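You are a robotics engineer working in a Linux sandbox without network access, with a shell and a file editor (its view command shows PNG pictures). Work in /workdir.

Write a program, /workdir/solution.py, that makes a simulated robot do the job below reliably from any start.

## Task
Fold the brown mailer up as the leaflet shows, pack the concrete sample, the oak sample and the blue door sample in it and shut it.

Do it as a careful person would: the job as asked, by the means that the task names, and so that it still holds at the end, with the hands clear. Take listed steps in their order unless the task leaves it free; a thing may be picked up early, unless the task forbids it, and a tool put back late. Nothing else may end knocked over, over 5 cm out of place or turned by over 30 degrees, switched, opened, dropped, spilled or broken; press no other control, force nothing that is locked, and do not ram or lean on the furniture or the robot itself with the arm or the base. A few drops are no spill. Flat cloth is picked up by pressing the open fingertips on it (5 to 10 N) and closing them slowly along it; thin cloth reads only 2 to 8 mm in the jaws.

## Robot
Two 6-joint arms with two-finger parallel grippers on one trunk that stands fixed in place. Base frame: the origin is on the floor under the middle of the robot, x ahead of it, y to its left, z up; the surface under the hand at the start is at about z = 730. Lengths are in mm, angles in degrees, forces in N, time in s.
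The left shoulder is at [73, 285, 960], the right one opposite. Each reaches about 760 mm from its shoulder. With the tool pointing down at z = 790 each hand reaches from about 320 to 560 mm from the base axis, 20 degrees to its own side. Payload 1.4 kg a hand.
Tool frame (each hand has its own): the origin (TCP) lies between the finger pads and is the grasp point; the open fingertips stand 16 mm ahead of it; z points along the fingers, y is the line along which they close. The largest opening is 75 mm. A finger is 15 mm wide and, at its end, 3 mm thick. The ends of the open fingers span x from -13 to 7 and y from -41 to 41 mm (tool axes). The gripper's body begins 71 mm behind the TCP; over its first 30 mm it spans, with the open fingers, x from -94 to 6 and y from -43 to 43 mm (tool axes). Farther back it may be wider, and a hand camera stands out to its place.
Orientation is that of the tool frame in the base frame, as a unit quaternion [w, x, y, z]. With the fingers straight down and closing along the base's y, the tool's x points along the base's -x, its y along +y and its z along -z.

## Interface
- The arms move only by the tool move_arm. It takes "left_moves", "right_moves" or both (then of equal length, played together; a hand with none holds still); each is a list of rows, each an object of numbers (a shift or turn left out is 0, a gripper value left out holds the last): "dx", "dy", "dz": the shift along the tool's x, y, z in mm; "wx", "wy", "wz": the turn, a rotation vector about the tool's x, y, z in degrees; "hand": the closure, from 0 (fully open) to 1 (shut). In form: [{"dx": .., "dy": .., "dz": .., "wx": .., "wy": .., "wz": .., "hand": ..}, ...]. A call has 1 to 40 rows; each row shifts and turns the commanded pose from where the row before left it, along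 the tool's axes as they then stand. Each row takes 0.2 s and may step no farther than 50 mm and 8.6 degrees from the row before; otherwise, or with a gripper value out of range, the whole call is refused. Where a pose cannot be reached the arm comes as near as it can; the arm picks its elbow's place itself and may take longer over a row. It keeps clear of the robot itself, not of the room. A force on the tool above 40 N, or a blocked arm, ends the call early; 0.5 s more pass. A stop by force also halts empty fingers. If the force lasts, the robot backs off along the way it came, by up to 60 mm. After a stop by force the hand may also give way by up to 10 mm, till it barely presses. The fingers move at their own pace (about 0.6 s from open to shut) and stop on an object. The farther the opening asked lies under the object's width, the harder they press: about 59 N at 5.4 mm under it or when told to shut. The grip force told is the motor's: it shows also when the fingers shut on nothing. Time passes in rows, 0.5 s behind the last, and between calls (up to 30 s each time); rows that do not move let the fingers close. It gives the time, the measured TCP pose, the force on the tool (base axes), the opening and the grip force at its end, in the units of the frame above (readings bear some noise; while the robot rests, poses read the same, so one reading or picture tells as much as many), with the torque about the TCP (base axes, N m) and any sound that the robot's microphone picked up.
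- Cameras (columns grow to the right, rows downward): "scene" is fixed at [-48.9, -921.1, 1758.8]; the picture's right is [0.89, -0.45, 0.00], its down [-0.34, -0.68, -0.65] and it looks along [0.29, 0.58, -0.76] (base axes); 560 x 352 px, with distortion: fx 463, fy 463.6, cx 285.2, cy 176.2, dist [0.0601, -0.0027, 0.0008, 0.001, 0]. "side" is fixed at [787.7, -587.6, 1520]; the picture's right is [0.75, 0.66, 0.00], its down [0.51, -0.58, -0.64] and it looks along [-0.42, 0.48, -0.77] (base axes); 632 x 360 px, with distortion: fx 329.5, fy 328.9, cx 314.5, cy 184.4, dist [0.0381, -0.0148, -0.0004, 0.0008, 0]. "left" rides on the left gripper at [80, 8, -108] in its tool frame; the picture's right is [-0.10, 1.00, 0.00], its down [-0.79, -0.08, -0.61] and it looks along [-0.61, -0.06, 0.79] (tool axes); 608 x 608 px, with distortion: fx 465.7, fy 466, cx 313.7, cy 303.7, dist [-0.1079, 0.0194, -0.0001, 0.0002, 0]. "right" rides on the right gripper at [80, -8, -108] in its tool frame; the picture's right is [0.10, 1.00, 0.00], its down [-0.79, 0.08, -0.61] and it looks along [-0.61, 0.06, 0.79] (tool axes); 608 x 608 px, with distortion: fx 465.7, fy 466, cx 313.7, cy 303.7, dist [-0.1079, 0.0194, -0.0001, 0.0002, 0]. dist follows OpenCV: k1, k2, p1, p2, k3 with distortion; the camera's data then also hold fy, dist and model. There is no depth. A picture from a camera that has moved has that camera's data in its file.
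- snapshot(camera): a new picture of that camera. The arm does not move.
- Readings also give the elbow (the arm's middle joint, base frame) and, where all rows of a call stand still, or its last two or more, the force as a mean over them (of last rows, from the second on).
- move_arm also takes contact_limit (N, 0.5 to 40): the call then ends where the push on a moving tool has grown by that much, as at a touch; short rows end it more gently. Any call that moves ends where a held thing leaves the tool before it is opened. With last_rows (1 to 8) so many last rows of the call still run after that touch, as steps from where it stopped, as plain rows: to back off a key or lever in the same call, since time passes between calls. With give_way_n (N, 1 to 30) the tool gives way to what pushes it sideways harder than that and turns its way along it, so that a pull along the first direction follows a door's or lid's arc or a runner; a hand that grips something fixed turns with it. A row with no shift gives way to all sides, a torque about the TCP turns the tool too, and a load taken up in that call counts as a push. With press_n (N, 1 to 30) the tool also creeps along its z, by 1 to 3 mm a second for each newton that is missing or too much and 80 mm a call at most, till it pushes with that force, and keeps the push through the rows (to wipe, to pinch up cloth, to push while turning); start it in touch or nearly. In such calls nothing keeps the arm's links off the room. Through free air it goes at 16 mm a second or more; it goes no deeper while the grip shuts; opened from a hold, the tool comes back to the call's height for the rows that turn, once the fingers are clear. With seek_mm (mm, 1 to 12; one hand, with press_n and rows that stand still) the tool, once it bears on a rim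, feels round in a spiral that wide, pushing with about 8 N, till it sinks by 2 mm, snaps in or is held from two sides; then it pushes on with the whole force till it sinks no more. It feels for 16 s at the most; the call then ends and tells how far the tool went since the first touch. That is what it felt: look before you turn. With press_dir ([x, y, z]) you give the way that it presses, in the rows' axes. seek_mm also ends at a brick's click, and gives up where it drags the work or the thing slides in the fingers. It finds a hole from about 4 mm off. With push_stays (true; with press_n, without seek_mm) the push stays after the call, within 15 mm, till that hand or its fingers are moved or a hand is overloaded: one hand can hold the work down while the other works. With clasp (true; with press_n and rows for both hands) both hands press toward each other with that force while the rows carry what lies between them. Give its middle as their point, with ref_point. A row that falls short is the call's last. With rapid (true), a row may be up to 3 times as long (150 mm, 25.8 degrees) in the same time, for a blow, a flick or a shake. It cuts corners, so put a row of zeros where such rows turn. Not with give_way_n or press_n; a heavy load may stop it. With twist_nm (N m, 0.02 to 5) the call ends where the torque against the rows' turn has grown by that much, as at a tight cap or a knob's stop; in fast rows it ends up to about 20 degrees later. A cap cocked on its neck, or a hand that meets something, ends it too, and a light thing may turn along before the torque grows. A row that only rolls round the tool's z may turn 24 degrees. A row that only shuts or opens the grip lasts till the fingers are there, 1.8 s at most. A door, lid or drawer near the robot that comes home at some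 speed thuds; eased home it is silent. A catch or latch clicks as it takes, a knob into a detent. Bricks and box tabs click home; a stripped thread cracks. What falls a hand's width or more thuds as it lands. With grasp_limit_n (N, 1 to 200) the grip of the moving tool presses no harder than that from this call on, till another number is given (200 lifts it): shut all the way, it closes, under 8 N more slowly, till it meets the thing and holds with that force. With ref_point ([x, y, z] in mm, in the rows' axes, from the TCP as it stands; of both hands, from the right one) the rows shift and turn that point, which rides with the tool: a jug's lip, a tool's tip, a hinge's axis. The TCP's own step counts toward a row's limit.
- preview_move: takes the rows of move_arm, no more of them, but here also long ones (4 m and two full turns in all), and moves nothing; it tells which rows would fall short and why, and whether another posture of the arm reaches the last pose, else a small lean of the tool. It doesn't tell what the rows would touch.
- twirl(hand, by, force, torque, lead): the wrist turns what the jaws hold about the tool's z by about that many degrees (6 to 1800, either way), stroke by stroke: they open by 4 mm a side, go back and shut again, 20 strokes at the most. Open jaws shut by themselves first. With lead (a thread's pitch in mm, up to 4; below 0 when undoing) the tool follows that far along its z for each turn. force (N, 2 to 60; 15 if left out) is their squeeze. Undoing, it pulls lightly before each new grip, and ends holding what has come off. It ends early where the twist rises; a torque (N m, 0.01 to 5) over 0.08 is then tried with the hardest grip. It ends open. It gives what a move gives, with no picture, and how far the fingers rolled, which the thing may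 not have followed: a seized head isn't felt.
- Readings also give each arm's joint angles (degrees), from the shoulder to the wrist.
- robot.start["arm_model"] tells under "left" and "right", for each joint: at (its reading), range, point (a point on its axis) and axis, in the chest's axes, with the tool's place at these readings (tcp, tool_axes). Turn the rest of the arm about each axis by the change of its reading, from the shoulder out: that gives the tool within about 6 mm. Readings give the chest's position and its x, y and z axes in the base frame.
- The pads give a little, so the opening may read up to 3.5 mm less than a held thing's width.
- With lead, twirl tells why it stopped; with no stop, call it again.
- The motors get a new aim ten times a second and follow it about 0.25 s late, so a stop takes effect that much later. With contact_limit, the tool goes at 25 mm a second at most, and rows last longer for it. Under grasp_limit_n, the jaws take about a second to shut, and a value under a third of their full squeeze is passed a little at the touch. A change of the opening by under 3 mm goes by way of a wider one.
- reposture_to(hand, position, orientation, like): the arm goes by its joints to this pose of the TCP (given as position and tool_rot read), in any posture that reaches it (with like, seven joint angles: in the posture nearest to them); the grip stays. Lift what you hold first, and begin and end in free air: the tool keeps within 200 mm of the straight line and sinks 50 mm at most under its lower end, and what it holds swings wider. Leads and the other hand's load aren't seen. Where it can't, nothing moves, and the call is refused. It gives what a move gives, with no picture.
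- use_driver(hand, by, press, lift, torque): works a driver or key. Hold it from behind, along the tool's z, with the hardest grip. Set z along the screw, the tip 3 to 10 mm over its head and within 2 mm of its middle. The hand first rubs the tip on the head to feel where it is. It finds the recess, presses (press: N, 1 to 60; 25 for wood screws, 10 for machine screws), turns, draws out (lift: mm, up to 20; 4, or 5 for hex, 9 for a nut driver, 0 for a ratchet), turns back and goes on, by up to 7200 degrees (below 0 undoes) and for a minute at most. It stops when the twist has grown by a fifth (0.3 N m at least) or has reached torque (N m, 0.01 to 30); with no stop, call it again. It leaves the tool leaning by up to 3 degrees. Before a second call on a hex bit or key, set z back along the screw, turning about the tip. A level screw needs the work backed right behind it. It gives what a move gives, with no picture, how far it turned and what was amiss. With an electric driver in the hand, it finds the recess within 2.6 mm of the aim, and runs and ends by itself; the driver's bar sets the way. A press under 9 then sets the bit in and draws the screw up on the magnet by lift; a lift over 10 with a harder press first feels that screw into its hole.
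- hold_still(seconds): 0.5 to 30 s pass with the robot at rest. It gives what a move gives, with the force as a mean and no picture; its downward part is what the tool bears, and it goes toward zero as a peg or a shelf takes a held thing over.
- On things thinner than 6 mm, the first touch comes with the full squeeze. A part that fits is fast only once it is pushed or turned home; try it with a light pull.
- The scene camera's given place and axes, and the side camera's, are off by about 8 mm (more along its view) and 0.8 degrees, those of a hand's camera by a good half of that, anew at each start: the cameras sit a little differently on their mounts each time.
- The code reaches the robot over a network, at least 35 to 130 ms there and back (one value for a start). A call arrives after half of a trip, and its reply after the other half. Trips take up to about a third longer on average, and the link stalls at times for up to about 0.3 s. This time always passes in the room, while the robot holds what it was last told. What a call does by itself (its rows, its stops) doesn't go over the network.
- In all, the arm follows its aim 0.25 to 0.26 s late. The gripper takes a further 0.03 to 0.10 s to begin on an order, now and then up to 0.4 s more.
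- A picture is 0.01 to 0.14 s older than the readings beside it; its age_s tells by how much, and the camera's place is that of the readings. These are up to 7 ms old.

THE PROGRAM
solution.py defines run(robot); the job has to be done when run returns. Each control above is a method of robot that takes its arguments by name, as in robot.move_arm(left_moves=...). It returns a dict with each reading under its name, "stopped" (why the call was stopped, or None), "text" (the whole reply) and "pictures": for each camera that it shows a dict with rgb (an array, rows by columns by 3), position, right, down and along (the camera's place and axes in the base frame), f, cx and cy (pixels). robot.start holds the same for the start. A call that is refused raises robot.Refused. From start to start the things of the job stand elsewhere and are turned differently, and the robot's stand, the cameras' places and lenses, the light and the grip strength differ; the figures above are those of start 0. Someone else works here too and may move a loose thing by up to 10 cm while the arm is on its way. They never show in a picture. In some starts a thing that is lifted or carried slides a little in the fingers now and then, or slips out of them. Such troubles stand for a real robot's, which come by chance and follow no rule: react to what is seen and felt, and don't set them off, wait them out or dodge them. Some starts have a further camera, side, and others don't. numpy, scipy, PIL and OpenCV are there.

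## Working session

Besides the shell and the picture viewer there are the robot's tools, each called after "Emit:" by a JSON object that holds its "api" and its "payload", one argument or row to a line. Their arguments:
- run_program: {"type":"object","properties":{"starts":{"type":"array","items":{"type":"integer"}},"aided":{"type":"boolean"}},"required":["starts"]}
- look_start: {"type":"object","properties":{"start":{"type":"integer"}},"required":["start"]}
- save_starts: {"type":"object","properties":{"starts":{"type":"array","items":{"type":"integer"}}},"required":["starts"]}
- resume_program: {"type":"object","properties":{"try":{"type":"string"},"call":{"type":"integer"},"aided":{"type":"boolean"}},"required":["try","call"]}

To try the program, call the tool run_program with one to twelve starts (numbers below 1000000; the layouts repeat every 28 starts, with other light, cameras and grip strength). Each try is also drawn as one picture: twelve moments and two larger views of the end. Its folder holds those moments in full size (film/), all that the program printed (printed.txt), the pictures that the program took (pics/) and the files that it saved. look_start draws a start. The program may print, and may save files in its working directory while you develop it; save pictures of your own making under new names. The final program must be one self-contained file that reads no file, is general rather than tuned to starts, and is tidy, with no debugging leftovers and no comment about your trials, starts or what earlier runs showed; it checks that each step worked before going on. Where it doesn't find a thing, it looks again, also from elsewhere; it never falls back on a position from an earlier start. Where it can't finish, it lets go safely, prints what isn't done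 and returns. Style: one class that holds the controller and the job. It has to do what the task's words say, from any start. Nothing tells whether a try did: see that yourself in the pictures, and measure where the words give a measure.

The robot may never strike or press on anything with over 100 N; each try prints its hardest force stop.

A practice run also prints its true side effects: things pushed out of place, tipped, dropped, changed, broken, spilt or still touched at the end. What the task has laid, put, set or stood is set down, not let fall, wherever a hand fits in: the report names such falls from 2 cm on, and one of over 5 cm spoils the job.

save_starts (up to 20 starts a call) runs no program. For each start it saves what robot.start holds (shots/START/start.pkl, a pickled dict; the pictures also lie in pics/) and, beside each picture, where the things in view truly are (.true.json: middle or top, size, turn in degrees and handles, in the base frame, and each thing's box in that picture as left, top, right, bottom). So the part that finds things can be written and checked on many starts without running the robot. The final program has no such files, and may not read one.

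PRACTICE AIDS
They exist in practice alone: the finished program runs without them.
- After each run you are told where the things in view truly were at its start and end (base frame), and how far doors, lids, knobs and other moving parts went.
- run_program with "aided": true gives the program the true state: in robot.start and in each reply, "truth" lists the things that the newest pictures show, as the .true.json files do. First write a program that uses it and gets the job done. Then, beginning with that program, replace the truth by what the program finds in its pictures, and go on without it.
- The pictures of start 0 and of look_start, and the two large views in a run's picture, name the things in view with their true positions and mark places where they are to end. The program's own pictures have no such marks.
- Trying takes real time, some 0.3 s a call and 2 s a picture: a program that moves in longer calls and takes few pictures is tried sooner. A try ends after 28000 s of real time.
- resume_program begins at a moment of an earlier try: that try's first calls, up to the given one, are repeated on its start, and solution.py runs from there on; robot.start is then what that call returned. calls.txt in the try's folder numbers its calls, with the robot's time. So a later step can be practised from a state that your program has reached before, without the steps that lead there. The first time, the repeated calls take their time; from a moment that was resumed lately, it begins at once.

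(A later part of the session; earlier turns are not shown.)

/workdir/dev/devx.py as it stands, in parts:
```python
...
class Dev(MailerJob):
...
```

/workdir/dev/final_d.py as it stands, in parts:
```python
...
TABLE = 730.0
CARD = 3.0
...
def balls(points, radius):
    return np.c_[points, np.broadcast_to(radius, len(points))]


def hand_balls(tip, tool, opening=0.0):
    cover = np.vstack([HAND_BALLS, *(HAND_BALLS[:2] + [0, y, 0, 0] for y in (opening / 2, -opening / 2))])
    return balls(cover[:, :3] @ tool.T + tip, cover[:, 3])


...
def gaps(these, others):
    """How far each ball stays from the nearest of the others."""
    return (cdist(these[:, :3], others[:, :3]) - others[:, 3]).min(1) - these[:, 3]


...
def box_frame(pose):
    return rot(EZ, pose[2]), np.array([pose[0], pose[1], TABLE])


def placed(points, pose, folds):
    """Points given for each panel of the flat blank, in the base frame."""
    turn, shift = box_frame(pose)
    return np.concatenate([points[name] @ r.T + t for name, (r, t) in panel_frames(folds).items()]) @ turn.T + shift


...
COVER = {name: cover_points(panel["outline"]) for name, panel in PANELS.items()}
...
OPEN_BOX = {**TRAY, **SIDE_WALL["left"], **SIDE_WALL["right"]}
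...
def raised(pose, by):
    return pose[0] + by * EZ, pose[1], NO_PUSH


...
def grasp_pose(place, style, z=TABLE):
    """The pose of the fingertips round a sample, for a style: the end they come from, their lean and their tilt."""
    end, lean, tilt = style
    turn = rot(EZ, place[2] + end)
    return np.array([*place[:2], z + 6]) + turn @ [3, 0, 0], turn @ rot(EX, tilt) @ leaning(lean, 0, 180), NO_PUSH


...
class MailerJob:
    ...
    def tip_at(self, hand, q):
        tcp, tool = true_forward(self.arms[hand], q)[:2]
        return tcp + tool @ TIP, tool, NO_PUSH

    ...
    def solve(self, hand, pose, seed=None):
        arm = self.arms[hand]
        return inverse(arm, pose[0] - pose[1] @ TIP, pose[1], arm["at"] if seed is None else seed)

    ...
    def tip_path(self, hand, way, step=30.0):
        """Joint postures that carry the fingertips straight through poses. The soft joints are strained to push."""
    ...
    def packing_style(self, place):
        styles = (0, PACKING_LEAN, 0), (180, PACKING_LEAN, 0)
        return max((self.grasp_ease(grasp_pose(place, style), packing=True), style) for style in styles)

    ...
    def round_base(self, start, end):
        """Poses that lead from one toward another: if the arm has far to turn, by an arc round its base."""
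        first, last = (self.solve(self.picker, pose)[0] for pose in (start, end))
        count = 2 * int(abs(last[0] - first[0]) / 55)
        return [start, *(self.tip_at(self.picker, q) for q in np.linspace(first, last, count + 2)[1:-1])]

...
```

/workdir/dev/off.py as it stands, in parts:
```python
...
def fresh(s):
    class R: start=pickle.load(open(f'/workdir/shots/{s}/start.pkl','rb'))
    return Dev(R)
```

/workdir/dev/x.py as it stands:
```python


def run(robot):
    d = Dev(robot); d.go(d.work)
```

```bash
cd /workdir/dev; sed -n 1,35p job.py; sed -n 395,712p job.py; sed -n 810,855p job.py
```

```text
    # ---- steps that are checked
    def achieve(self, what, done, step, hoped=None, tries=3):
        """Do a step and look at the box, till the step is seen to be done."""
        for _ in range(tries):
            if done():
                return
            self.log("STEP", what)  # dev
            try:
                step()
            except Setback as trouble:
                print(f"While I tried to {what}: {trouble}")
                self.withdraw()
            self.look(hoped)
        if not done():
            raise Setback(f"I could not {what}")

    def withdraw(self):
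        """Let go of the card and back both hands out."""
        self.empty_hand()
        for hand in HANDS:
            if self.tip_pose(hand)[0][2] < TABLE + 290:
                with suppress(Setback):
                    self.let_go(hand, max(self.opening[hand], 12.0))

    def box_at(self, pose):
        off = self.box - pose
        return np.linalg.norm(off[:2]) < 16 and abs(wrap(off[2])) < 5

    def bring_to(self, station):
        move, hoped, tries = (self.carry, {"front": 86}, 4) if self.folds["front"] > 55 else (self.slide_blank, {}, 12)
        goal = self.station(station)
        self.achieve("move the mailer", lambda: self.box_at(goal), lambda: move(goal), hoped, tries)

    # ---- strokes in the box's frame
            self.mark(side)  # dev

    # ---- the samples
    def over_floor(self, points):
        turn, shift = box_frame(self.box)
        return (np.abs((points[..., :2] - shift[:2]) @ turn[:2, :2]) < (58, 95)).all(-1)

    def find_samples(self):
        """Find the samples that are not packed yet, and chart where the mat is free."""
        reach = np.linalg.norm(MAP - self.arms[self.picker]["point"][0][:2], axis=2)
        in_tray = self.over_floor(MAP) & bool(self.locked)
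        allowed = (reach < 730) & ((MAP[..., 0] > 150) | (MAP[..., 1] < -500)) & (MAP[..., 1] < 470) & ~in_tray
        names = [name for name in SAMPLE_COLOURS if name not in self.packed]
        trust = dict.fromkeys(names, allowed * np.where(self.occupied, 0.65, 1.0))
        for name, place in self.samples.items():
            trust[name] = trust[name] * np.where(np.linalg.norm(MAP - place[:2], axis=2) > 180, 0.65, 1.0)
        cams = [self.view_from("right", view) for view in (*self.site["views"], LOOKOUTS["right"])]
        for count, view in enumerate(BENCH_VIEWS, 1):
            cams.append(self.view_from("left", view))
            if count < 4:
                continue
            found = {name: search_sample(cams, SAMPLE_COLOURS[name], (self.box, self.folds), trust[name])
                     for name in names}
            self.keep_samples(cams, found)  # dev
            if all(places and places[0][1] > 0.6 for places in found.values()):
                break
        self.settle_samples(found)
        self.free = np.max([chart(cam, cam["mat"]) for cam in cams], 0) > 0.5
        for place in self.samples.values():
            self.free |= footprint(place, (12, 12))

    def settle_samples(self, found):
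        """Decide where each sample lies. One that hardly shows may lie in the box, or on or under another."""
        places = {}
        for name, hits in found.items():
            hints = [place for place, shows in hits if shows > 0.3] + [self.samples.get(name)]
            others = [found[other][0] for other in found if other != name and found[other]]
            heaped = [hint for hint in hints for place, shows in others
                      if name in self.samples and shows > 0.3 and np.linalg.norm((hint - place)[:2]) < 70]
            if hits and hits[0][1] > 0.45:
                places[name] = hits[0][0]
            elif name in self.lost_over_box:
                print(f"The {name} sample slipped out over the box and is not on the table, so it lies in the box.")
                self.packed.append(name)
            elif heaped:
                print(f"The {name} sample lies on or under another one.")
                places[name] = heaped[0]
            else:
                raise Setback(f"the {name} sample is not in sight")
        self.samples = places
        self.lost_over_box &= set(self.packed)

    def survey(self):
        """Find the samples, and choose a site where only they and the blank lie."""
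        for self.site, _ in product(SITES, range(3)):
            self.find_samples()
            outlines = np.split(cells(placed(OUTLINES, self.box, self.folds)), OUTLINE_ENDS)
            outlines += [cells(sample_corners(place)[:4]) for place in self.samples.values()]
            others = ~self.free & (grow(paint(MAP.shape[:2], outlines), 4) == 0)
            centre, radius = self.site["swept"][0]
            needed = (np.linalg.norm(MAP - centre, axis=2) < radius - 25) & (MAP - centre > (-110, -50)).all(2)
            self.log("survey", (needed & others).sum())  # dev
            if (needed & others).sum() < 30:
                self.occupied = others
                return
            self.look()
        raise Setback("other things stand where both hands could fold the mailer")

    def clutter(self, name, place, grown):
        """How many of the map's cells round a place for a sample are taken by other things."""
        taken = ~self.free & ~footprint(self.samples[name], (20, 20))
        for other in self.samples.keys() - {name}:
            taken |= footprint(self.samples[other], (0, 0))
        return int(taken[footprint(place, grown)].sum())

    def hard_to_grasp(self, name):
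        return self.failed_grasps[name] > 1 or self.clutter(name, self.samples[name], (-20, 12)) > 2

    def grasp_ease(self, pose, packing=False):
        """The least ease on the way to a grasp.

        The hand must also stay clear of what stands beyond the samples and, for packing, of the open box."""
        way = pose, raised(pose, 50), backed(pose, 55), backed(pose, 90)
        swept = np.vstack([hand_balls(*knot[:2]) for knot in way])
        x, y, z, radius = swept.T
        room = (np.max([380 - x, max(pose[0][1] + 85, 280) - y, z - 955], 0) - radius).min()
        if packing or self.locked:
            room = min(room, gaps(swept, balls(placed(COVER, self.station("packing"), OPEN_BOX), 0)).min())
        return min(room, *(self.ease(self.picker, knot) for knot in way))

    def best_style(self, place, tilts=(0, -9, 9)):
        """The way to grasp a sample that leaves the arm the most ease, and that ease."""
        best = (-np.inf, None)
        for tilt, lean, end in product(tilts, (PACKING_LEAN, 14, 0, 42), (0, 180)):
            best = max(best, (self.grasp_ease(grasp_pose(place, (end, lean, tilt))), (end, lean, tilt)))
            if best[0] > 8:
                break
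        return best

    def packing_style(self, place):
        styles = (0, PACKING_LEAN, 0), (180, PACKING_LEAN, 0)
        return max((self.grasp_ease(grasp_pose(place, style), packing=True), style) for style in styles)

    def free_spot(self, name, style):
        """A free place beside the work from which a sample can go into the box.

        For one that lies in the blank's way, a place to grasp it anew at will do, or any place beside the work."""
        def first_fit(spots, margins, style, packable=True):
            return next((spot for spot in spots if self.clutter(name, spot, margins) < 3
                         and self.grasp_ease(grasp_pose(spot, style)) > 3
                         and (not packable or self.packing_style(spot)[0] > 6)), None)

        site, base = self.site, self.arms[self.picker]["point"][0]
        urgent = room_to_work(self.samples[name], site) < -6 and not self.locked
        xs, ys, roomy = site["parking"]
        spots = [np.array([x, y, np.degrees(np.arctan2(y - base[1], x - base[0])) - style[0]])
                 for x in xs for y in ys]
        beside = [spot for spot in spots if room_to_work(spot, site) > 4]
        beside.sort(key=lambda spot: room_to_work(spot, site) + 0.2 * spot[0] + 60 * (spot[0] not in roomy))
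        spot = first_fit(beside, (12, 26), style)
        if spot is None and (urgent or self.locked):
            spot = first_fit(beside, (4, 18), style)
        if spot is None and urgent and first_fit(beside, (6, 20), (style[0], PACKING_LEAN, 0)) is not None:
            spots.sort(key=lambda spot: np.linalg.norm(spot[:2] - site["handy"]))
            spot = first_fit(spots, (12, 26), style)
        return first_fit(beside, (4, 18), style, False) if spot is None and urgent else spot

    def close_look(self, name, pose):
        """Measure a sample from just behind the pose that grasps it."""
        self.fly(self.picker, backed(pose, 90), 69.0)
        cam, before = self.view(self.picker), self.samples[name]
        self.samples[name], shows = fit_sample([cam], SAMPLE_COLOURS[name], (self.box, self.folds), before)
        self.log_sample(name, shows, cam)  # dev
        if shows < 0.45 or np.linalg.norm((self.samples[name] - before)[:2]) > 25:
            raise Setback(f"the {name} sample is not where it was")

    def holds_sample(self):
        return self.opening[self.picker] == SHUT and 40 < self.now[self.picker + "_grip_width"] < 54

    def set_sample_down(self, pose):
        self.stroke(self.picker, [raised(pose, 12)], step=20, carrying=True)
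        self.stroke(self.picker, [pose, (*pose[:2], -2 * EZ)], step=5, carrying=True)
        if not self.holds_sample():
            raise Setback("the sample slipped out")
        if self.height_over(self.picker, pose) > (25 if self.lost_over_box else 9):
            raise Setback("the sample rests on something")
        self.stroke(self.picker, [pose] * 2, 52.0)

    def empty_hand(self):
        """Lower a sample that is still held till it rests on something, and open the fingers round it."""
        if self.holds_sample():
            here = self.tip_pose(self.picker)
            lowest = raised(here, TABLE + 5 - here[0][2])
            with suppress(Setback):
                self.stroke(self.picker, [lowest], step=6, carrying=True, contact_limit=20)
            with suppress(Setback):
                self.stroke(self.picker, [self.tip_pose(self.picker)] * 2, 54.0)

    def grasp(self, name, style):
        self.failed_grasps[name] += 1
        self.close_look(name, grasp_pose(self.samples[name], style))
        pose = grasp_pose(self.samples[name], style)
        self.stroke(self.picker, [raised(pose, 24)], step=25)
        self.stroke(self.picker, [pose], step=8, grasp_limit_n=200)
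        self.stroke(self.picker, [pose], SHUT)
        if not self.holds_sample():
            raise Setback(f"the fingers missed the {name} sample")
        self.failed_grasps[name] = 0
        return pose

    def round_base(self, start, end):
        """Poses that lead from one toward another: if the arm has far to turn, by an arc round its base."""
        first, last = (self.solve(self.picker, pose)[0] for pose in (start, end))
        count = 2 * int(abs(last[0] - first[0]) / 55)
        return [start, *(self.tip_at(self.picker, q) for q in np.linspace(first, last, count + 2)[1:-1])]

    def transfer(self, name, style, goal, above):
        """Pick a sample up and set it down at a pose, by way of poses above. If that fails, put it back."""
        pose = self.grasp(name, style)
        way = [*self.round_base(raised(pose, 40), above[0]), *above]
        try:
            self.stroke(self.picker, way, step=25, carrying=True)
            self.set_sample_down(goal)
        except Setback:
            here = self.tip_pose(self.picker)
            if self.holds_sample():
                nearest = np.argmin([np.linalg.norm((knot[0] - here[0])[:2]) for knot in way])
                clear = raised(here, max(way[nearest][0][2] - here[0][2], 0))
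                self.stroke(self.picker, [clear, *way[nearest::-1]], step=25)
                self.set_sample_down(pose)
                raise
            self.samples[name] = np.r_[here[0][:2], self.samples[name][2]]
            if self.locked and self.over_floor(here[0]):
                self.lost_over_box.add(name)
            raise

    def nudge(self, name):
        """Slide a sample with the fingertips to where the hand can grasp it.

        They press on its top. They push it by a side off another sample, and far away, where they lean too much."""
        place = self.samples[name]
        middle = np.array([*place[:2], TABLE])
        out = middle - self.arms[self.picker]["point"][0]
        far = np.linalg.norm(out[:2]) > 605
        stacked = sum(np.linalg.norm((other - place)[:2]) < 40 for other in self.samples.values()) > 1
        by_side = far or stacked

        def promise(shift):
            clutter = self.clutter(name, place + shift / 2, (2, 2)) + self.clutter(name, place + shift, (6, 20))
            clutter += by_side * self.clutter(name, place - 45 * unit(shift), (-12, -12))
            away = np.linalg.norm((place + shift)[:2] - self.site["handy"])
            return min(self.best_style(place + shift, tilts=(0,))[0], 8) - clutter / 2 - away / 15

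        bearings = place[2] + np.arange(0, 360, 90 if by_side else 30)
        shift = max((rot(EZ, bearing) @ [length, 0, 0] for length in (55, 110) for bearing in bearings), key=promise)
        if by_side:
            side = middle - ((sample_corners(place) - middle) @ unit(shift)).max() * unit(shift)
            points = side + (22 if stacked else 4) * EZ + np.linspace(-22 * unit(shift), shift - 10 * unit(shift), 8)
        else:
            points = middle + 18 * EZ + np.linspace(NO_PUSH, shift, 8) + 8 * unit(shift)
        if far:
            tools = [rot(EZ, np.degrees(np.arctan2(out[1], out[0]))) @ leaning(x, 0, 270) for x in (25, 35, 45, 55)]
        else:
            tools = [self.upright(self.picker, middle),
                     *(leaning(-22, y * SIGN[self.picker], side) for y in (-20, 0) for side in (90, 270))]
        tool = max(tools, key=lambda tool: min(6, *(self.ease(self.picker, (points[i], tool)) for i in (0, -1))))
        self.log("nudge", name, place, shift, [self.ease(self.picker, (points[i], tool)) for i in (0, -1)])  # dev
        self.drag({self.picker: [(point, tool) for point in points]}, 2.0 if by_side else 9.0)
        self.failed_grasps[name] = 0
        self.samples[name] = place + shift

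    def set_aside(self, name):
        """Move a sample to a free spot, or else nearer to the hand. Tells whether it was moved."""
        ease, style = self.best_style(self.samples[name])
        if ease < 2 or self.hard_to_grasp(name):
            self.nudge(name)
            self.look()
            self.find_samples()
            return True
        spot = self.free_spot(name, style)
        self.log("aside", name, self.samples[name], round(ease), style, spot)  # dev
        if spot is None:
            return False
        goal = grasp_pose(spot, style)
        self.transfer(name, style, goal, [raised(goal, 40)])
        self.samples[name] = spot
        self.stroke(self.picker, [raised(goal, 30)], step=15)
        self.close_look(name, goal)
        return True

    def despite_trouble(self, what, step, tries):
        """Repeat a step with the samples till it tells that it is done. After a setback, find them again."""
        for _ in range(tries):
            try:
                if step():
                    return
            except Setback as trouble:
                print(f"While I tried to {what}: {trouble}")
                self.empty_hand()
                if self.tip_pose(self.picker)[0][2] < TABLE + 90:
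                    with suppress(Setback):
                        self.stroke(self.picker, [self.tip_pose(self.picker)], max(self.opening[self.picker], 52.0))
                        self.stroke(self.picker, [raised(self.tip_pose(self.picker), 100)], step=20)
                self.look()
                self.find_samples()
        raise Setback(f"I could not {what}")

    def clear_one(self):
        """Set aside one sample that lies in the blank's way or cannot be grasped for packing. Tells if none is left."""
        awkward = [name for name, place in self.samples.items()
                   if room_to_work(place, self.site) < -6 or self.packing_style(place)[0] < 3]
        return not any(map(self.set_aside, sorted(awkward, key=lambda name: -self.best_style(self.samples[name])[0])))

    def pack_one(self):
        """Bring the first sample that can be moved into the box, or nearer to it. Tells if none is left."""
        self.bring_to("packing")
        for name, place in self.samples.items():
            ease, style = self.packing_style(place)
            if ease >= 1 and not self.hard_to_grasp(name):
                self.put_in(name, style)
                break
            if self.set_aside(name):
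                break
        return not self.samples

    def put_in(self, name, style):
        if len(self.packed) == 2 and not self.lost_over_box:
            self.spread()
        (turn, shift), y = box_frame(self.box), SIGN[self.picker]
        low, high, goal = (grasp_pose([*(turn @ [*xy, 0] + shift)[:2], self.box[2]], (0, PACKING_LEAN, 0), TABLE + CARD)
                           for xy in (self.site["beside"], (-25, 225 * y), (0, SLOTS[len(self.packed)] * y)))
        self.transfer(name, style, goal, [raised(low, 45), raised(high, 112), raised(goal, 112)])
        self.packed.append(name)
        del self.samples[name]
        self.stroke(self.picker, [raised(goal, 30), raised(goal, 110)], step=20)
        self.keep_inside()  # dev
        self.look()

    def spread(self):
        """Part the two samples in the box with the backs of the fingers."""
        pose = self.at([1, SLOTS[2] * SIGN[self.picker], 11], (PACKING_LEAN, 0, 180))
        self.fly(self.picker, raised(pose, 100), 7.5)
        self.stroke(self.picker, [raised(pose, 20), pose], step=15)
        self.glide(self.picker, [(pose, width) for width in (25, 35, 42, 47, 51)])
        self.stroke(self.picker, [pose], 37.0)
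        self.stroke(self.picker, [raised(pose, 110)], step=25)
        self.look()

    def pack(self):
        self.bring_to("packing")
        self.find_samples()
        self.despite_trouble("pack the samples", self.pack_one, 16)
        self.keep_inside()  # dev
        self.mark("packed")  # dev

    # ---- shutting
    def tuck_grip(self, hand, lid, lean, back=0.0, behind=0.0, force=0.0):
        """The pose in which the jaws hold the tuck flap, with the lid and the flap at these angles from upright."""
        self.log("gap", self.lid_gap)  # dev
        self.lift_off([hand])

    def lid_down(self):
        return self.lid_angle() > 166

    def tucked(self):
        """Whether the lid is so low, and its flap bent so far, that the flap must stand inside the front wall."""
        return self.lid_down() or (self.lid_angle() > 150 and self.folds["tuck"] > 94)

    def close_lid(self):
        self.achieve("bring the lid down", self.tucked, self.shut_lid, {"back": 89, "lid": 90, "tuck": 88})
        self.press_lid()

    def shut(self):
        self.ready_lid()
        self.mark("bent")  # dev
        self.achieve("shut the lid", lambda: self.lid_down() and self.lid_gap < 5, self.close_lid,
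                     {"lid": 90, "tuck": 88})

    # ---- the job
    def prepare(self):
        for hand in HANDS:
            self.synchronise(hand, self.joints(hand))
        self.park()
        self.find_blank()
        self.take_sights((-85, -45, 0, 45, 85))
        self.mark("sighted")  # dev
        self.survey()
        self.despite_trouble("move the samples out of the blank's way", self.clear_one, 12)
        self.look()
        self.mark("cleared")  # dev

    def work(self):
        stages = [(self.prepare, None), (self.fold_tray, "folding the mailer"), (self.pack, "packing the samples"),
                  (self.shut, "shutting the mailer")]
        for index, (stage, _) in enumerate(stages):
            try:
                stage()
            except Setback as reason:
                print(f"Stopped: {reason}. Not done: {', '.join(name for _, name in stages[index:] if name)}.")
                self.withdraw()
                with suppress(Setback):
                    self.park()
                return
        print("The mailer is folded, packed and shut.")
```

```bash
cd /workdir/dev; grep -n -A16 "^SITES" *.py | grep -v final_ | grep -v "_v[0-9]" | grep -v "^x.py" | head -40; cat off.py; grep -n "def " ctl.py; cat dry.py
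```

```text
--
plan.py:22:SITES = (
plan.py-23-    dict(boxes=((392, -90, -97), (410, -65, -70), *[(440, -100, -29)] * 2, *[(440, -100, 27)] * 2,
plan.py-24-                *[(430, -130, 0)] * 3, (430, -146, 0), (385, -40, 0)),
plan.py-25-         passes=(), swept=(((440, -100), 275), ((385, -145), 286)), bounds=((0, 640), (90, 250)),
plan.py-26-         holding=((-30, 215), (53, 10, 255)), picker="left", views=(),
plan.py-27-         parking=(range(264, 660, 12), range(-100, 240, 10), (360, 456, 552)), handy=(410, 140), beside=(-25, 225)),
plan.py-28-    dict(boxes=((373, -157, -102), (485, -136, -101), (340, -215, -19), (353, -262, -24), (380, -180, 14),
plan.py-29-                (493, -197, 45), (349, -173, -1), (423, -185, 18), (400, -279, -6), (443, -159, -13), (357, -60, -14)),
plan.py-30-         passes=((390, -275, -60), (360, -265, -30)),
plan.py-31-         swept=(((385, -230), 275), ((400, -150), 320), ((350, -380), 230)),
plan.py-32-         bounds=((0, 560), (45, 430), (-45, 715)), holding=((-23, -232), (-8, 0, 197)), picker="right",
plan.py-33-         views=np.array([[-22.0, -22, 100, 84, 90, 0], [-62, -22, 100, 84, 90, 0], [-100, -10, 100, 75, 90, 0]]),
plan.py-34-         parking=(range(-60, 200, 12), range(-760, -640, 10), (-48, 60, 168)), handy=(420, -160), beside=(130, -255)),
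plan.py-35-)
plan.py-36-BLANK_MIDDLE = np.array([55.0, 0.0, 0.0])
plan.py-37-PRESS_SPOTS = np.array([[x, y, CARD + 2] for x in range(-120, 311, 20) for y in range(-240, 241, 20)
plan.py-38-                        if all(on_blank((x + dx, y + dy), 3) for dx in (-12, 12) for dy in (-12, 12))], float)
--
--
--
import pickle,glob
exec(''.join(open('/workdir/dev/'+f).read() for f in ['core.py','model.py','see.py','plan.py','ctl.py','job.py','devx.py']))
Dev.log=lambda s,*a:print(*a)
def load(run,name):
    d=Dev.__new__(Dev); d.__dict__.update(pickle.load(open(glob.glob('/workdir/runs/%s*'%run)[0]+'/'+name+'.pkl','rb'))); return d
def fresh(s):
    class R: start=pickle.load(open(f'/workdir/shots/{s}/start.pkl','rb'))
    return Dev(R)
10:    def __init__(self, robot):
31:    def picker(self):
34:    def station(self, name):
38:    def joints(self, hand):
41:    def read_pose(self, hand):
44:    def tip_at(self, hand, q):
48:    def tip_pose(self, hand):
51:    def height_over(self, hand, pose):
54:    def picture(self, camera):
59:    def true_camera(self, hand, q, cam, error):
65:    def view(self, hand):
70:    def play(self, paths, openings=None, carrying=False, **options):
106:    def synchronise(self, hand, q):
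122:    def wait(self, seconds):
125:    def solve(self, hand, pose, seed=None):
129:    def ease(self, hand, pose):
135:    def joint_path(self, hand, start, goal, step=40.0, turn=7.5):
141:    def tip_path(self, hand, way, step=30.0):
162:    def stroke(self, hand, way, opening=None, step=12.0, **options):
165:    def glide(self, hand, knots, step=9.0):
176:    def lacking(self, hand, axes=(1, 1, 1)):
186:    def steer(self, hand, knots, step=6.0, most=9.0):
193:    def route(self, hand, goal, opening):
207:        def room(q):
214:        def judge(vias):
223:        def higher(q, by):
244:    def fly(self, hand, pose, opening):
251:    def watch_from(self, hand, q):
257:    def view_from(self, hand, q):
261:    def park(self, hands=HANDS):
269:    def lift_off(self, hands, by=70.0):
272:    def let_go(self, hand, opening=30.0):
278:    def sight(self, hand):
298:    def sight_miss(self, sight, x):
304:    def calibrate(self):
328:    def sight_posture(self, hand, roll, chance):
344:    def take_sights(self, rolls):
370:    def find_blank(self):
382:    def note_backdrop(self):
389:    def look(self, hoped=None, hands=HANDS):
exec(open('off.py').read())
import vis,sys
class Dry(Dev):
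    def log(s,*a):
        if a[0] in ('MISS','MISS fly','CROWDED','nudge'): print('  ',s.step,*a)
        if a[0]=='STEP': s.step=a[1]
        if a[0]=='slide': print('s%d/%d%s'%(a[2],a[3],'' if len(a[4])==2 else '*'),end=' ')
        if a[0]=='aside': print('aside',a[1],np.round(a[2]),a[3],a[4],None if a[5] is None else np.round(a[5]),end=' ')
    step='';rows=0
    def play(s,paths,openings=None,carrying=False,**o):
        s.rows+=max(map(len,paths.values()))+2.5
        for h,p in paths.items():
            s.aim[h]=p[-1]; s.now[h+'_joint angles']=np.insert(p[-1]-s.strain[h],2,0)
            if openings is not None: s.opening[h]=float(np.atleast_1d(openings)[-1]); s.now[h+'_grip_width']=max(s.opening[h],47)
    def synchronise(s,h,q): pass
    def wait(s,t): s.rows+=5*t
    def lacking(s,h,a=0): s.clicks+=1; return NO_PUSH
    def look(s,hoped=None,hands=HANDS):
        s.former,s.folds=s.folds,{**s.folds,**(hoped or {})}; s.park(hands); s.former=s.folds
    def find_blank(s): pass
    def take_sights(s,r): pass
    def note_backdrop(s): pass
    def keep_inside(s): pass
    def mark(s,n): pass
    def find_samples(s): s.watch_from("left",BENCH_VIEWS[3]); s.free=(MAP[...,1]<295)&(MAP[...,0]>200)&(paint(MAP.shape[:2],np.split(cells(placed(OUTLINES,s.box,s.folds)),OUTLINE_ENDS))==0)
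    def survey(s): s.find_samples()
    def close_look(s,name,pose): s.fly(s.picker, backed(pose, 90), 69.0)
for k in map(int,sys.argv[1:]):
    class R: start=pickle.load(open(f'/workdir/shots/{k}/start.pkl','rb'))
    d=Dry(R); T=vis.truth(k); R_,t=vis.truepose(T); d.box=np.array([*t[:2],np.degrees(np.arctan2(R_[1,0],R_[0,0]))])
    d.samples={n:np.array([*t['centre'][:2],t['yaw']+90]) for n in SAMPLE_COLOURS for kk,t in T.items() if kk.startswith(n)}
    t0=time.time(); print('start',k); d.work(); print(round(d.rows/5),'s sim',round(time.time()-t0),'s cpu')
```

```bash
cd /workdir/dev; cat plan.py; sed -n 1,260p ctl.py
```

```text
# ---- the plan. A lean is the fingers' tilt toward the box's x and y, and the bearing of the camera's side.
NO_PUSH = np.zeros(3)
SHUT, OPEN = 0.0, 75.0
OTHER = {"left": "right", "right": "left"}
SIGN = {"left": 1, "right": -1}
# The joint postures from which the hands' cameras watch the box, and those from which the left one scans the bench.
LOOKOUTS = {"left": np.array([37.0, -8, 90, 77, 84, -16]), "right": np.array([-6.0, -17, 97, 84, 72, -57])}
BENCH_VIEWS = np.array([[40.0, -10, 110, 80, 90, 45], [20, -20, 115, 75, 110, 85], [5, -20, 80, 80, 65, 100],
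                        [0, -20, 115, 75, 90, -100], [-15, -20, 90, 75, 85, -100], [30, 5, 75, 70, 85, 0]])
# The ears in turn: their side and wall, and the lean of the hand that holds the blank meanwhile.
EARS = (("right", "back", (18, -15, 240)), ("left", "front", (5, 10, 120)),
        ("right", "front", (5, -10, 210)), ("left", "back", (5, 10, 120)))
STATIONS = ("flat", "back wall", *(f"{side} {wall} ear" for side, wall, _ in EARS), "side edges", "lid",
            "first side", "second side", "packing")
# The work is done before the robot's middle or, where other things stand there, farther right. A site has
#   boxes: the box's pose at each station; passes: poses that it keeps to while it turns to the left
#   swept: the circles that the card sweeps; bounds: bearings and distances beyond which the hands travel high
#   holding: where and how the left hand holds the blank while the back wall rises
#   picker: the hand that moves the samples; views: further postures from which the right camera scans the bench
#   parking: the x and y of places to set samples aside, and those x that leave room for each other
#   handy: where the picker can grasp a sample however it is turned; beside: where it lifts one over the box's wall.
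SITES = (
    dict(boxes=((392, -90, -97), (410, -65, -70), *[(440, -100, -29)] * 2, *[(440, -100, 27)] * 2,
                *[(430, -130, 0)] * 3, (430, -146, 0), (385, -40, 0)),
         passes=(), swept=(((440, -100), 275), ((385, -145), 286)), bounds=((0, 640), (90, 250)),
         holding=((-30, 215), (53, 10, 255)), picker="left", views=(),
         parking=(range(264, 660, 12), range(-100, 240, 10), (360, 456, 552)), handy=(410, 140), beside=(-25, 225)),
    dict(boxes=((373, -157, -102), (485, -136, -101), (340, -215, -19), (353, -262, -24), (380, -180, 14),
                (493, -197, 45), (349, -173, -1), (423, -185, 18), (400, -279, -6), (443, -159, -13), (357, -60, -14)),
         passes=((390, -275, -60), (360, -265, -30)),
         swept=(((385, -230), 275), ((400, -150), 320), ((350, -380), 230)),
         bounds=((0, 560), (45, 430), (-45, 715)), holding=((-23, -232), (-8, 0, 197)), picker="right",
         views=np.array([[-22.0, -22, 100, 84, 90, 0], [-62, -22, 100, 84, 90, 0], [-100, -10, 100, 75, 90, 0]]),
         parking=(range(-60, 200, 12), range(-760, -640, 10), (-48, 60, 168)), handy=(420, -160), beside=(130, -255)),
)
BLANK_MIDDLE = np.array([55.0, 0.0, 0.0])
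PRESS_SPOTS = np.array([[x, y, CARD + 2] for x in range(-120, 311, 20) for y in range(-240, 241, 20)
                        if all(on_blank((x + dx, y + dy), 3) for dx in (-12, 12) for dy in (-12, 12))], float)
TIP_CORNERS = np.array([[x, s * y, z] for x, y, z in ((6.5, 2.5, 0), (-3, 2.5, 0), (-12, 3.5, -5)) for s in (1, -1)])
# Card springs back, so each crease is bent far past square and held there for some seconds.
DWELL = 5.0
# An ear's sweep: its angle, the angle that its wall gives way to, and the hand's lean for each ear.
EAR_SWEEP = ((0, 78), (25, 82), (55, 84), (75, 83), (95, 81), (125, 76), (143, 74), (156, 72.5))
EAR_LEANS = {
    "right back ear": [(-24, 40, 165), (0, 42, 150), (16, 40, 135), (24, 34, 120), (32, 32, 120), (40, 32, 120),
                       (45, 30, 120), (47, 29, 120)],
    "left back ear": [(-24, -48, 165), (0, -50, 180), (24, -56, 180), (44, -55, 180), (48, -42, 165), (42, -34, 140),
                      (40, -36, 124), (37, -34, 115)],
    "right front ear": [(24, 24, 105), (20, 20, 105), (14, 16, 105), (10, 16, 105), (8, 16, 105), (4, 16, 105),
                        (2, 16, 105), (0, 16, 105)],
}
EAR_LEANS["left front ear"] = [(x, -y, 360 - camera) for x, y, camera in EAR_LEANS["right front ear"]]
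# A side's roll: the angles of its outer wall, top and inner wall, how far up the inner wall the leading fingertip
# lies, its push and its x, the hand's lean along and across the box, and the y of the trailing fingertip.
ROLL_SWEEP = ((3, 8, 14, 56, 0, 0, 20, 48, 0), (25, 9, 18, 56, 0, 4, 30, 48, 0), (50, 9, 20, 48, 1, 8, 38, 48, 0),
              (72, 8, 18, 34, 2, 10, 42, 46, 0), (88, 8, 18, 26, 2, 12, 42, 44, 104),
              (90, 25, 22, 26, 4, 12, 42, 42, 110), (90, 52, 24, 30, 4, 12, 42, 38, 105),
              (90, 78, 26, 36, 4, 12, 40, 30, 101), (90, 88, 36, 42, 3, 12, 40, 20, 102),
              (90, 90, 55, 48, 1, 12, 40, 8, 104), (90, 90, 70, 52, 0, 12, 40, 0, 108))
# The angles of the finished tray's creases.
TRAY = {"front": 86, "back": 87, "lid": -5}
SIDE_WALL = {side: {f"{side} {part}": angle for part, angle in (("outer", 90), ("top", 83), ("inner", 97),
                                                                ("front ear", 90), ("back ear", 90))} for side in HANDS}
OPEN_BOX = {**TRAY, **SIDE_WALL["left"], **SIDE_WALL["right"]}
# A wing's sweep: its angle, how far out the fingertips touch it, and the hand's lean along and across the box.
WING_SWEEP = ((0, 47, 6, -42), (25, 48, 6, -40), (50, 49, 6, -34), (75, 48, 10, -28), (100, 46, 16, -26),
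              (125, 46, 26, -26), (150, 46, 40, -26), (174, 46, 48, -30))
# The lid's sweep: the angles of the lid and the tuck flap, how far down the flap the leading fingertip lies, the
# hand's lean, how far the trailing finger stays off the lid, and the push along the box and down.
LID_SWEEP = ((20, 68, 42, 24, 18, 1, 1), (33, 90, 40, 22, 12, 1.5, 2), (44, 109, 38, 22, 6, 2.5, 3),
             (53, 114, 36, 22, 1, 2, 3), (64, 113, 32, 16, -1, 0, 3.5), (73, 107, 25, 10, -2, -2, 4.5),
             (79, 99, 18, 7, -2, -3.5, 5.5))
# The lean of the fingers along a sample as it goes into the box, and where across the box each in turn is set down.
PACKING_LEAN = 28
SLOTS = (-37, 35, -2.7)


def raised(pose, by):
    return pose[0] + by * EZ, pose[1], NO_PUSH


def backed(pose, by):
    return pose[0] - by * pose[1][:, 2], pose[1], NO_PUSH


def panel_point(panel, point, folds):
    turn, shift = panel_frames(folds)[panel]
    return turn @ point + shift


def face_point(panel, xy, folds, lean, gap=0.0):
    """Where the shut fingertips stand when they touch a panel's outer face at a place."""
    turn, shift = panel_frames(folds)[panel]
    normal = turn[:, 2]
    return turn @ [*xy, 0] + shift - normal * ((TIP_CORNERS @ leaning(*lean).T @ normal).max() + gap)


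def grasp_pose(place, style, z=TABLE):
    """The pose of the fingertips round a sample, for a style: the end they come from, their lean and their tilt."""
    end, lean, tilt = style
    turn = rot(EZ, place[2] + end)
    return np.array([*place[:2], z + 6]) + turn @ [3, 0, 0], turn @ rot(EX, tilt) @ leaning(lean, 0, 180), NO_PUSH


def room_to_work(place, site):
    """How far a sample stays from where the blank will pass."""
    corners = sample_corners(place)[:4, :2]
    return min(np.linalg.norm(corners - centre, axis=1).min() - radius for centre, radius in site["swept"])


def footprint(place, grown):
    return paint(MAP.shape[:2], [cells(sample_corners(place, grown)[:4])]) > 0


class Setback(Exception):
    """A move or a step did not go as planned."""


class MailerJob:
    """Poses are the fingertips' place and the tool's axes, with the force to push with. Boxes are x, y, heading."""

    def __init__(self, robot):
        self.robot = robot
        self.now = dict(robot.start)
        chest = np.array(robot.start["chest position"])
        self.arms = {h: make_arm(robot.start["arm_model"][h], chest) for h in HANDS}
        self.command = {h: self.read_pose(h) for h in HANDS}
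        self.aim = {h: self.joints(h) for h in HANDS}
        self.strain = {h: np.zeros(6) for h in HANDS}
        self.push = {h: NO_PUSH for h in HANDS}
        self.opening = {h: OPEN for h in HANDS}
        self.clicks, self.slips, self.peels = 0, 0, dict.fromkeys(HANDS, 0)
        self.sights, self.blank_poses = [], []
        self.site, self.box = SITES[0], np.zeros(3)
        self.folds = self.former = {name: 0.0 for name in PANELS if name != "floor"}
        self.backdrop = {h: 0 for h in HANDS}
        self.samples, self.packed, self.lost_over_box = {}, [], set()
        self.failed_grasps = dict.fromkeys(SAMPLE_COLOURS, 0)
        self.locked, self.lid_gap = set(), np.inf
        self.free = self.occupied = np.zeros(MAP.shape[:2], bool)

    @property
    def picker(self):
        return self.site["picker"]

    def station(self, name):
        return np.array(self.site["boxes"][STATIONS.index(name)], float)

    # ---- readings
    def joints(self, hand):
        return np.array(self.now[hand + "_joint angles"])[JOINTS]

    def read_pose(self, hand):
        return np.array(self.now[hand + "_position"], float), from_quat(self.now[hand + "_tool_rot"])

    def tip_at(self, hand, q):
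        tcp, tool = true_forward(self.arms[hand], q)[:2]
        return tcp + tool @ TIP, tool, NO_PUSH

    def tip_pose(self, hand):
        return self.tip_at(hand, self.aim[hand] - self.strain[hand])

    def height_over(self, hand, pose):
        return self.tip_at(hand, self.joints(hand))[0][2] - pose[0][2]

    def picture(self, camera):
        reply = self.robot.snapshot(camera=camera)
        self.now.update(reply)
        return read_colours(make_camera(reply["pictures"][camera]))

    def true_camera(self, hand, q, cam, error):
        read, read_axes = forward(self.arms[hand], q)[:2]
        true, true_axes = true_forward(self.arms[hand], q, error)[:2]
        return dict(cam, at=true + true_axes @ (read_axes.T @ (cam["at"] - read) + error[9:12]),
                    axes=true_axes @ from_rotvec(error[6:9]) @ read_axes.T @ cam["axes"])

    def view(self, hand):
        cam = self.picture(hand)
        return self.true_camera(hand, self.joints(hand), cam, self.arms[hand]["error"])

    # ---- motion
    def play(self, paths, openings=None, carrying=False, **options):
        """Send one row for each joint posture in the paths, rounded as the robot rounds them."""
        count, first = max(len(path) for path in paths.values()), 0
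        while first < count:
            rows = {hand: [] for hand in paths}
            for i in range(first, min(first + 40, count)):
                for hand, path in paths.items():
                    self.aim[hand] = path[min(i, len(path) - 1)]
                    tcp, tool = forward(self.arms[hand], self.aim[hand])[:2]
                    last, last_tool = self.command[hand]
                    shift, turn = np.round(last_tool.T @ (tcp - last), 1), np.round(to_rotvec(last_tool.T @ tool), 2)
                    rows[hand].append(dict(zip(("dx", "dy", "dz", "wx", "wy", "wz"), map(float, (*shift, *turn)))))
                    self.command[hand] = last + last_tool @ shift, last_tool @ from_rotvec(turn)
                    if openings is not None:
                        self.opening[hand] = float(np.take(openings, i, mode="clip"))
                        rows[hand][-1]["hand"] = 1 - self.opening[hand] / OPEN
            try:
                self.now.update(self.robot.move_arm(**{h + "_moves": r for h, r in rows.items()}, **options))
                stop = self.now["stopped"] or "a pose was out of reach" * ("out of reach" in self.now["text"])
            except self.robot.Refused as refusal:
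                stop = str(refusal)
            self.clicks += self.now["text"].count("click")
            row = re.search(r"row (\d+)", stop)
            if "left the tool" in stop and row and not carrying:
                first += max(int(row.group(1)), 1)
                for hand in HANDS:
                    self.synchronise(hand, paths[hand][:first][-1] if hand in paths else self.aim[hand])
            elif stop:
                self.log("STOP", stop, *re.findall(r".*out of reach.*", self.now["text"]))  # dev
                for hand in HANDS:
                    self.strain[hand], self.push[hand] = np.zeros(6), NO_PUSH
                    self.synchronise(hand, self.joints(hand))
                raise Setback(stop)
            else:
                first += 40

    def synchronise(self, hand, q):
        """Make the commanded pose known exactly, by a move to a posture or to a pose a little higher."""
        arm = self.arms[hand]
        here, tool = forward(arm, q)[:2]
        self.aim[hand], self.command[hand] = q, (here, tool)
        turn = np.roll(Rotation.from_matrix(tool).as_quat(), 1).tolist()
        for tcp in (here, here + [0, 0, 8], here + [12, 0, 12], here - 25 * tool[:, 2]):
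            like = inverse(arm, tcp, tool, q, forward)[0]
            try:
                self.now.update(self.robot.reposture_to(hand=hand, position=tcp.tolist(), orientation=turn,
                                                        like=np.insert(like, 2, 0).tolist()))
            except self.robot.Refused:
                continue
            self.aim[hand], self.command[hand] = like, (tcp, tool)
            return

    def wait(self, seconds):
        self.now.update(self.robot.hold_still(seconds=seconds))

    def solve(self, hand, pose, seed=None):
        arm = self.arms[hand]
        return inverse(arm, pose[0] - pose[1] @ TIP, pose[1], arm["at"] if seed is None else seed)

    def ease(self, hand, pose):
        """How far a pose stays from the joints' limits and from the robot itself, in degrees or mm."""
        arm = self.arms[hand]
        q, miss = self.solve(hand, pose)
        return min(np.abs(arm["range"] - q[:, None]).min(), q[2] - 25, own_gaps(*arm_balls(arm, q)).min()) - miss

    def joint_path(self, hand, start, goal, step=40.0, turn=7.5):
        poses = [forward(self.arms[hand], q)[:2] for q in np.linspace(start, goal, 9)]
        need = max(max(np.linalg.norm(a[0] - b[0]) / step, np.linalg.norm(to_rotvec(a[1].T @ b[1])) / turn)
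                   for a, b in zip(poses, poses[1:]))
        return list(np.linspace(start, goal, int(8 * need) + 2)[1:])

    def tip_path(self, hand, way, step=30.0):
        """Joint postures that carry the fingertips straight through poses. The soft joints are strained to push."""
        arm, q = self.arms[hand], self.aim[hand]
        rest, path = q - self.strain[hand], []
        here = *self.tip_pose(hand)[:2], self.push[hand]
        for (tip, tool, push), (next_tip, next_tool, next_push) in zip([here, *way], way):
            spin = to_rotvec(tool.T @ next_tool)
            count = int(max(np.linalg.norm(next_tip - tip) / step, np.linalg.norm(spin) / 7,
                            np.linalg.norm(next_push - push) / 4) * 0.999) + 1
            for u in np.arange(1, count + 1) / count:
                place = tip + (next_tip - tip) * u
                rest, miss = self.solve(hand, (place, tool @ from_rotvec(spin * u)), rest)
                if miss > 3: self.log("MISS", hand, np.round(place), round(miss, 1), np.round(rest))  # dev
                points, axes = true_forward(arm, rest)[2:]
                torque = cross(axes, place - points) @ (push + (next_push - push) * u) / 1000
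                self.strain[hand] = torque * (SOFTNESS + arm["error"][18:24])
                path += self.joint_path(hand, q, rest + self.strain[hand], 48.0, 8.3)
                q = path[-1]
        self.aim[hand], self.push[hand] = q, way[-1][2]
        return path

    def stroke(self, hand, way, opening=None, step=12.0, **options):
        self.play({hand: self.tip_path(hand, way, step)}, opening, **options)

    def glide(self, hand, knots, step=9.0):
        """Pass through poses while the jaws go to the openings given with them, by steps of more than 3 mm."""
        path, openings = [], [self.opening[hand]]
        for pose, opening in knots:
            part = self.tip_path(hand, [pose], step)
            stages = np.clip(int(abs(opening - openings[-1]) / 3.3), 1, len(part))
            share = np.ceil(np.arange(1, len(part) + 1) * stages / len(part)) / stages
            openings += list(np.clip(openings[-1] + (opening - openings[-1]) * share, SHUT, OPEN))
            path += part
        self.play({hand: path}, openings[1:])

    def lacking(self, hand, axes=(1, 1, 1)):
        """The further push that would bring the fingertips to where they are meant to be, along these axes."""
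        arm, q = self.arms[hand], self.joints(hand)
        give = arm["error"][18:24]
        tcp, tool, points, joint_axes = true_forward(arm, q - (self.aim[hand] - q) * give / SOFTNESS)
        tip = tcp + tool @ TIP
        levers = cross(joint_axes, tip - points)
        compliance = levers.T @ (levers * np.radians(SOFTNESS + give)[:, None]) / 1000
        return np.linalg.solve(compliance, (self.tip_pose(hand)[0] - tip) * axes)

    def steer(self, hand, knots, step=6.0, most=9.0):
        """Glide from pose to pose, and push harder or softer so that the fingertips keep to them."""
        extra = NO_PUSH
        for (tip, tool, push), opening in knots:
            self.glide(hand, [((tip, tool, push + extra), opening)], step)
            extra = limited(extra + 0.8 * self.lacking(hand), most)

    def route(self, hand, goal, opening):
        """Joint postures that lead to a posture, clear of the card, the robot and what stands round the work.

        The arm cuts corners and tall card stands less surely, so that is given twice the room."""
        arm, start, other = self.arms[hand], self.aim[hand], OTHER[hand]
        card = np.vstack([placed(COVER, self.box, folds) for folds in (self.folds, self.former)])
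        other_arm = np.vstack(arm_balls(self.arms[other], self.aim[other] - self.strain[other]))
        things = np.vstack([balls(card[card[:, 2] > TABLE + 6], 0), other_arm + [0, 0, 0, 45]])
        tall = np.vstack([balls(card[card[:, 2] > TABLE + 100], 0), other_arm])
        low = np.maximum(arm["range"][:, 0] + [5, 5, 18, 5, 10, 5], np.minimum(start, goal) - [20, 35, 35, 35, 35, 35])
        high = np.minimum(arm["range"][:, 1] - [5, 5, 10, 5, 10, 5], np.maximum(start, goal) + [20, 35, 35, 35, 35, 35])
        bearings, limits = np.transpose(self.site["bounds"])
        outward = np.column_stack([rot(EZ, bearing) @ EX for bearing in bearings])

        def room(q):
            fingers, fore, upper = arm_balls(arm, q, opening)
            mine = np.vstack([fingers, fore])
            z, radius, within = mine[:, 2], mine[:, 3], (limits - mine[:, :3] @ outward).min(1)
            return np.r_[gaps(mine, things), gaps(mine, tall) / 2, own_gaps(fingers, fore, upper),
                         z - radius - TABLE - 18, 0.3 * (np.maximum(z - 960, within) - radius) + 14]

        def judge(vias):
            knots, crowding, length = [start, *vias, goal], 0.0, 0.0
            for a, b in zip(knots, knots[1:]):
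                span = np.abs((b - a) * [1.5, 1.5, 1.3, 1, 0.7, 0.4]).max()
                length += np.linalg.norm(b - a)
                for q in np.linspace(b, a, int(span / 5) + 1, endpoint=False):
                    crowding += np.maximum(wanted - room(q), 0).max() ** 2
            return crowding + 0.1 * length, crowding, vias

        def higher(q, by):
            tcp, tool = true_forward(arm, q)[:2]
            return np.clip(inverse(arm, tcp + by * EZ, tool, q, steps=8)[0], low, high)

        wanted = np.minimum(np.minimum(room(start), room(goal)) - 2, 20)
        cost, crowding, vias = judge([])
        if crowding > 15:
            cost, crowding, vias = min((judge([higher(start, a), higher(goal, b)])
                                        for a, b in ((60, 60), (160, 60), (60, 160), (200, 200))), key=lambda v: v[0])
        chance = np.random.default_rng(0)
        for _ in range(250):
            if crowding <= 15:
                break
            shake = chance.normal(0, chance.choice([3, 8, 20]), (2, 6)) * (chance.random((2, 1)) < 0.7)
            trial = judge(list(np.clip(vias + shake, low, high)))
            if trial[0] < cost:
                cost, crowding, vias = trial
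        if crowding > 15: self.log("CROWDED", hand, round(crowding))  # dev
        knots = [start, *vias, goal]
        return [q for a, b in zip(knots, knots[1:]) for q in self.joint_path(hand, a, b)]

    def fly(self, hand, pose, opening):
        goal, miss = self.solve(hand, pose)
        if miss > 3: self.log("MISS fly", hand, np.round(pose[0]), round(miss, 1), np.round(goal))  # dev
        if miss > 15:
            raise Setback("a place is out of reach")
        self.play({hand: self.route(hand, goal, opening)}, opening)

    def watch_from(self, hand, q):
        """Go to a posture, and open the jaws at the end so that the camera sees between them."""
        if np.abs(self.aim[hand] - q).max() > 0.5:
            path = self.route(hand, q, self.opening[hand]) + [q]
            self.play({hand: path}, [self.opening[hand]] * (len(path) - 4) + [OPEN])

    def view_from(self, hand, q):
        self.watch_from(hand, q)
        return self.view(hand)
```

```bash
cd /workdir/dev; nproc; cat > c.py <<'EOF'
exec(open('off.py').read())
d=fresh(14); d.locked={'left','right'}; d.box=np.array([385.,-40,0]); d.folds={**d.folds,**OPEN_BOX}
Dev.log=lambda s,*a:None
turn,shift=box_frame(d.box)
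low,high=(grasp_pose([*(turn@[*xy,0]+shift)[:2],0],(0,28,0),TABLE+CARD) for xy in ((-25,225),(-25,225)))
cover=balls(placed(COVER,d.box,OPEN_BOX),0)
def clear(pose,way):
    d.aim['left']=d.solve('left',pose)[0]; d.strain['left']=np.zeros(6)
    out=[];e=[]
    for q in d.tip_path('left',way,25):
        p=d.tip_at('left',q); out.append(gaps(hand_balls(*p[:2]),cover).min()); e.append(np.abs(d.arms['left']['range']-q[:,None]).min())
    return round(min(out)),round(min(e))
rng=np.random.default_rng(0)
base=d.arms['left']['point'][0]
places=[np.array([603,114.5,165.])]
for i in range(60):
    x=rng.choice([360,456,552]); y={360:220,456:220,552:200}[x]
    a=rng.uniform(np.pi,2*np.pi); r=rng.uniform(40,100)
    places.append(np.array([x+r*np.cos(a),y+r*np.sin(a),np.degrees(np.arctan2(y-base[1],x-base[0]))+rng.uniform(-45,45)]))
for place in places:
    ease,style=d.packing_style(place)
    if ease<1: print(place.round(),'not packable',round(ease)); continue
    pose=grasp_pose(place,style)
    above=[raised(low,45),raised(high,112)]
    s=raised(pose,40)
    a=clear(pose,[*d.round_base(s,above[0]),*above])
    by=max(225-(s[0]-shift)@turn[:,1],0)
    s2=(s[0]+by*turn[:,1],*s[1:])
    b=clear(pose,[s,*d.round_base(s2,above[0]),*above])
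    print(place.round(),round(ease),a,b)
EOF
time python c.py
```

```text
2
[603. 114. 165.] 11 (-14, 37) (12, 37)
[524. 168. -55.] not packable -59
[535. 168.  -2.] 4 (4, 37) (17, 37)
[565. 105.  17.] not packable -19
[461. 199. -53.] not packable -27
[474. 152.  -8.] not packable -11
[514. 147. -54.] not packable -36
[400. 152.  -5.] 12 (14, 37) (14, 37)
[324. 127.  28.] not packable -6
[493. 148. -21.] not packable -7
[476. 166.  -9.] 2 (2, 37) (6, 37)
[452. 127.  28.] not packable -22
[328. 153. -31.] 1 (60, 30) (60, 28)
[521. 145.  24.] not packable -20
[397. 169. -49.] 8 (33, 37) (33, 37)
[499. 186.  22.] not packable -4
[493. 189. -43.] not packable -27
[595. 168. -52.] not packable -53
[441. 170. -48.] 3 (5, 37) (5, 37)
[409. 155. -38.] 19 (20, 37) (20, 37)
[517. 209. -47.] not packable -53
[521. 205.  29.] 5 (19, 37) (19, 37)
[456. 154.  -1.] not packable -6
[523. 209.  12.] 25 (29, 37) (29, 37)
[551. 128.  14.] not packable -9
[416. 159.  24.] 7 (8, 37) (8, 37)
[378. 190.  27.] 24 (50, 37) (50, 37)
[460. 196.  32.] 14 (14, 37) (14, 37)
[600. 193.  31.] not packable -20
[514. 184. -36.] not packable -23
[630. 144. -33.] 15 (2, 27) (12, 27)
[439. 126. -53.] not packable -16
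[507. 163. -54.] not packable -49
[467. 196. -10.] 17 (20, 37) (20, 37)
[595. 190.  19.] not packable 1
[425. 162.  31.] 8 (11, 37) (11, 37)
[371. 166. -38.] 28 (52, 36) (52, 36)
[324. 189. -34.] 2 (60, 25) (60, 25)
[572. 129.  16.] not packable -11
[320. 169.  14.] not packable -25
[494. 130. -23.] not packable -23
[386. 133. -47.] 13 (15, 37) (15, 36)
[429. 129. -53.] not packable -16
[432. 133. -56.] not packable -13
[534. 159.   2.] not packable -4
[513. 142. -45.] not packable -13
[400. 202. -26.] 7 (44, 37) (44, 37)
[453. 121.  13.] not packable -17
[424. 174.  21.] 17 (18, 37) (18, 37)
[458. 159.  33.] not packable -12
[524. 157.  23.] not packable -15
[409. 136.  23.] not packable -8
[616. 135. -34.] 20 (-2, 34) (12, 34)
[498. 149. -41.] not packable -12
[330. 130.  -9.] not packable -18
[493. 159.  -9.] not packable -1
[361. 193.  -5.] 6 (60, 34) (60, 34)
[531. 155.  -3.] not packable -6
[332. 177.   1.] not packable -17
[474. 146.  30.] not packable -24
[292. 204.   7.] not packable -26
real	0m4.323s
user	0m4.221s
sys	0m0.092s
```

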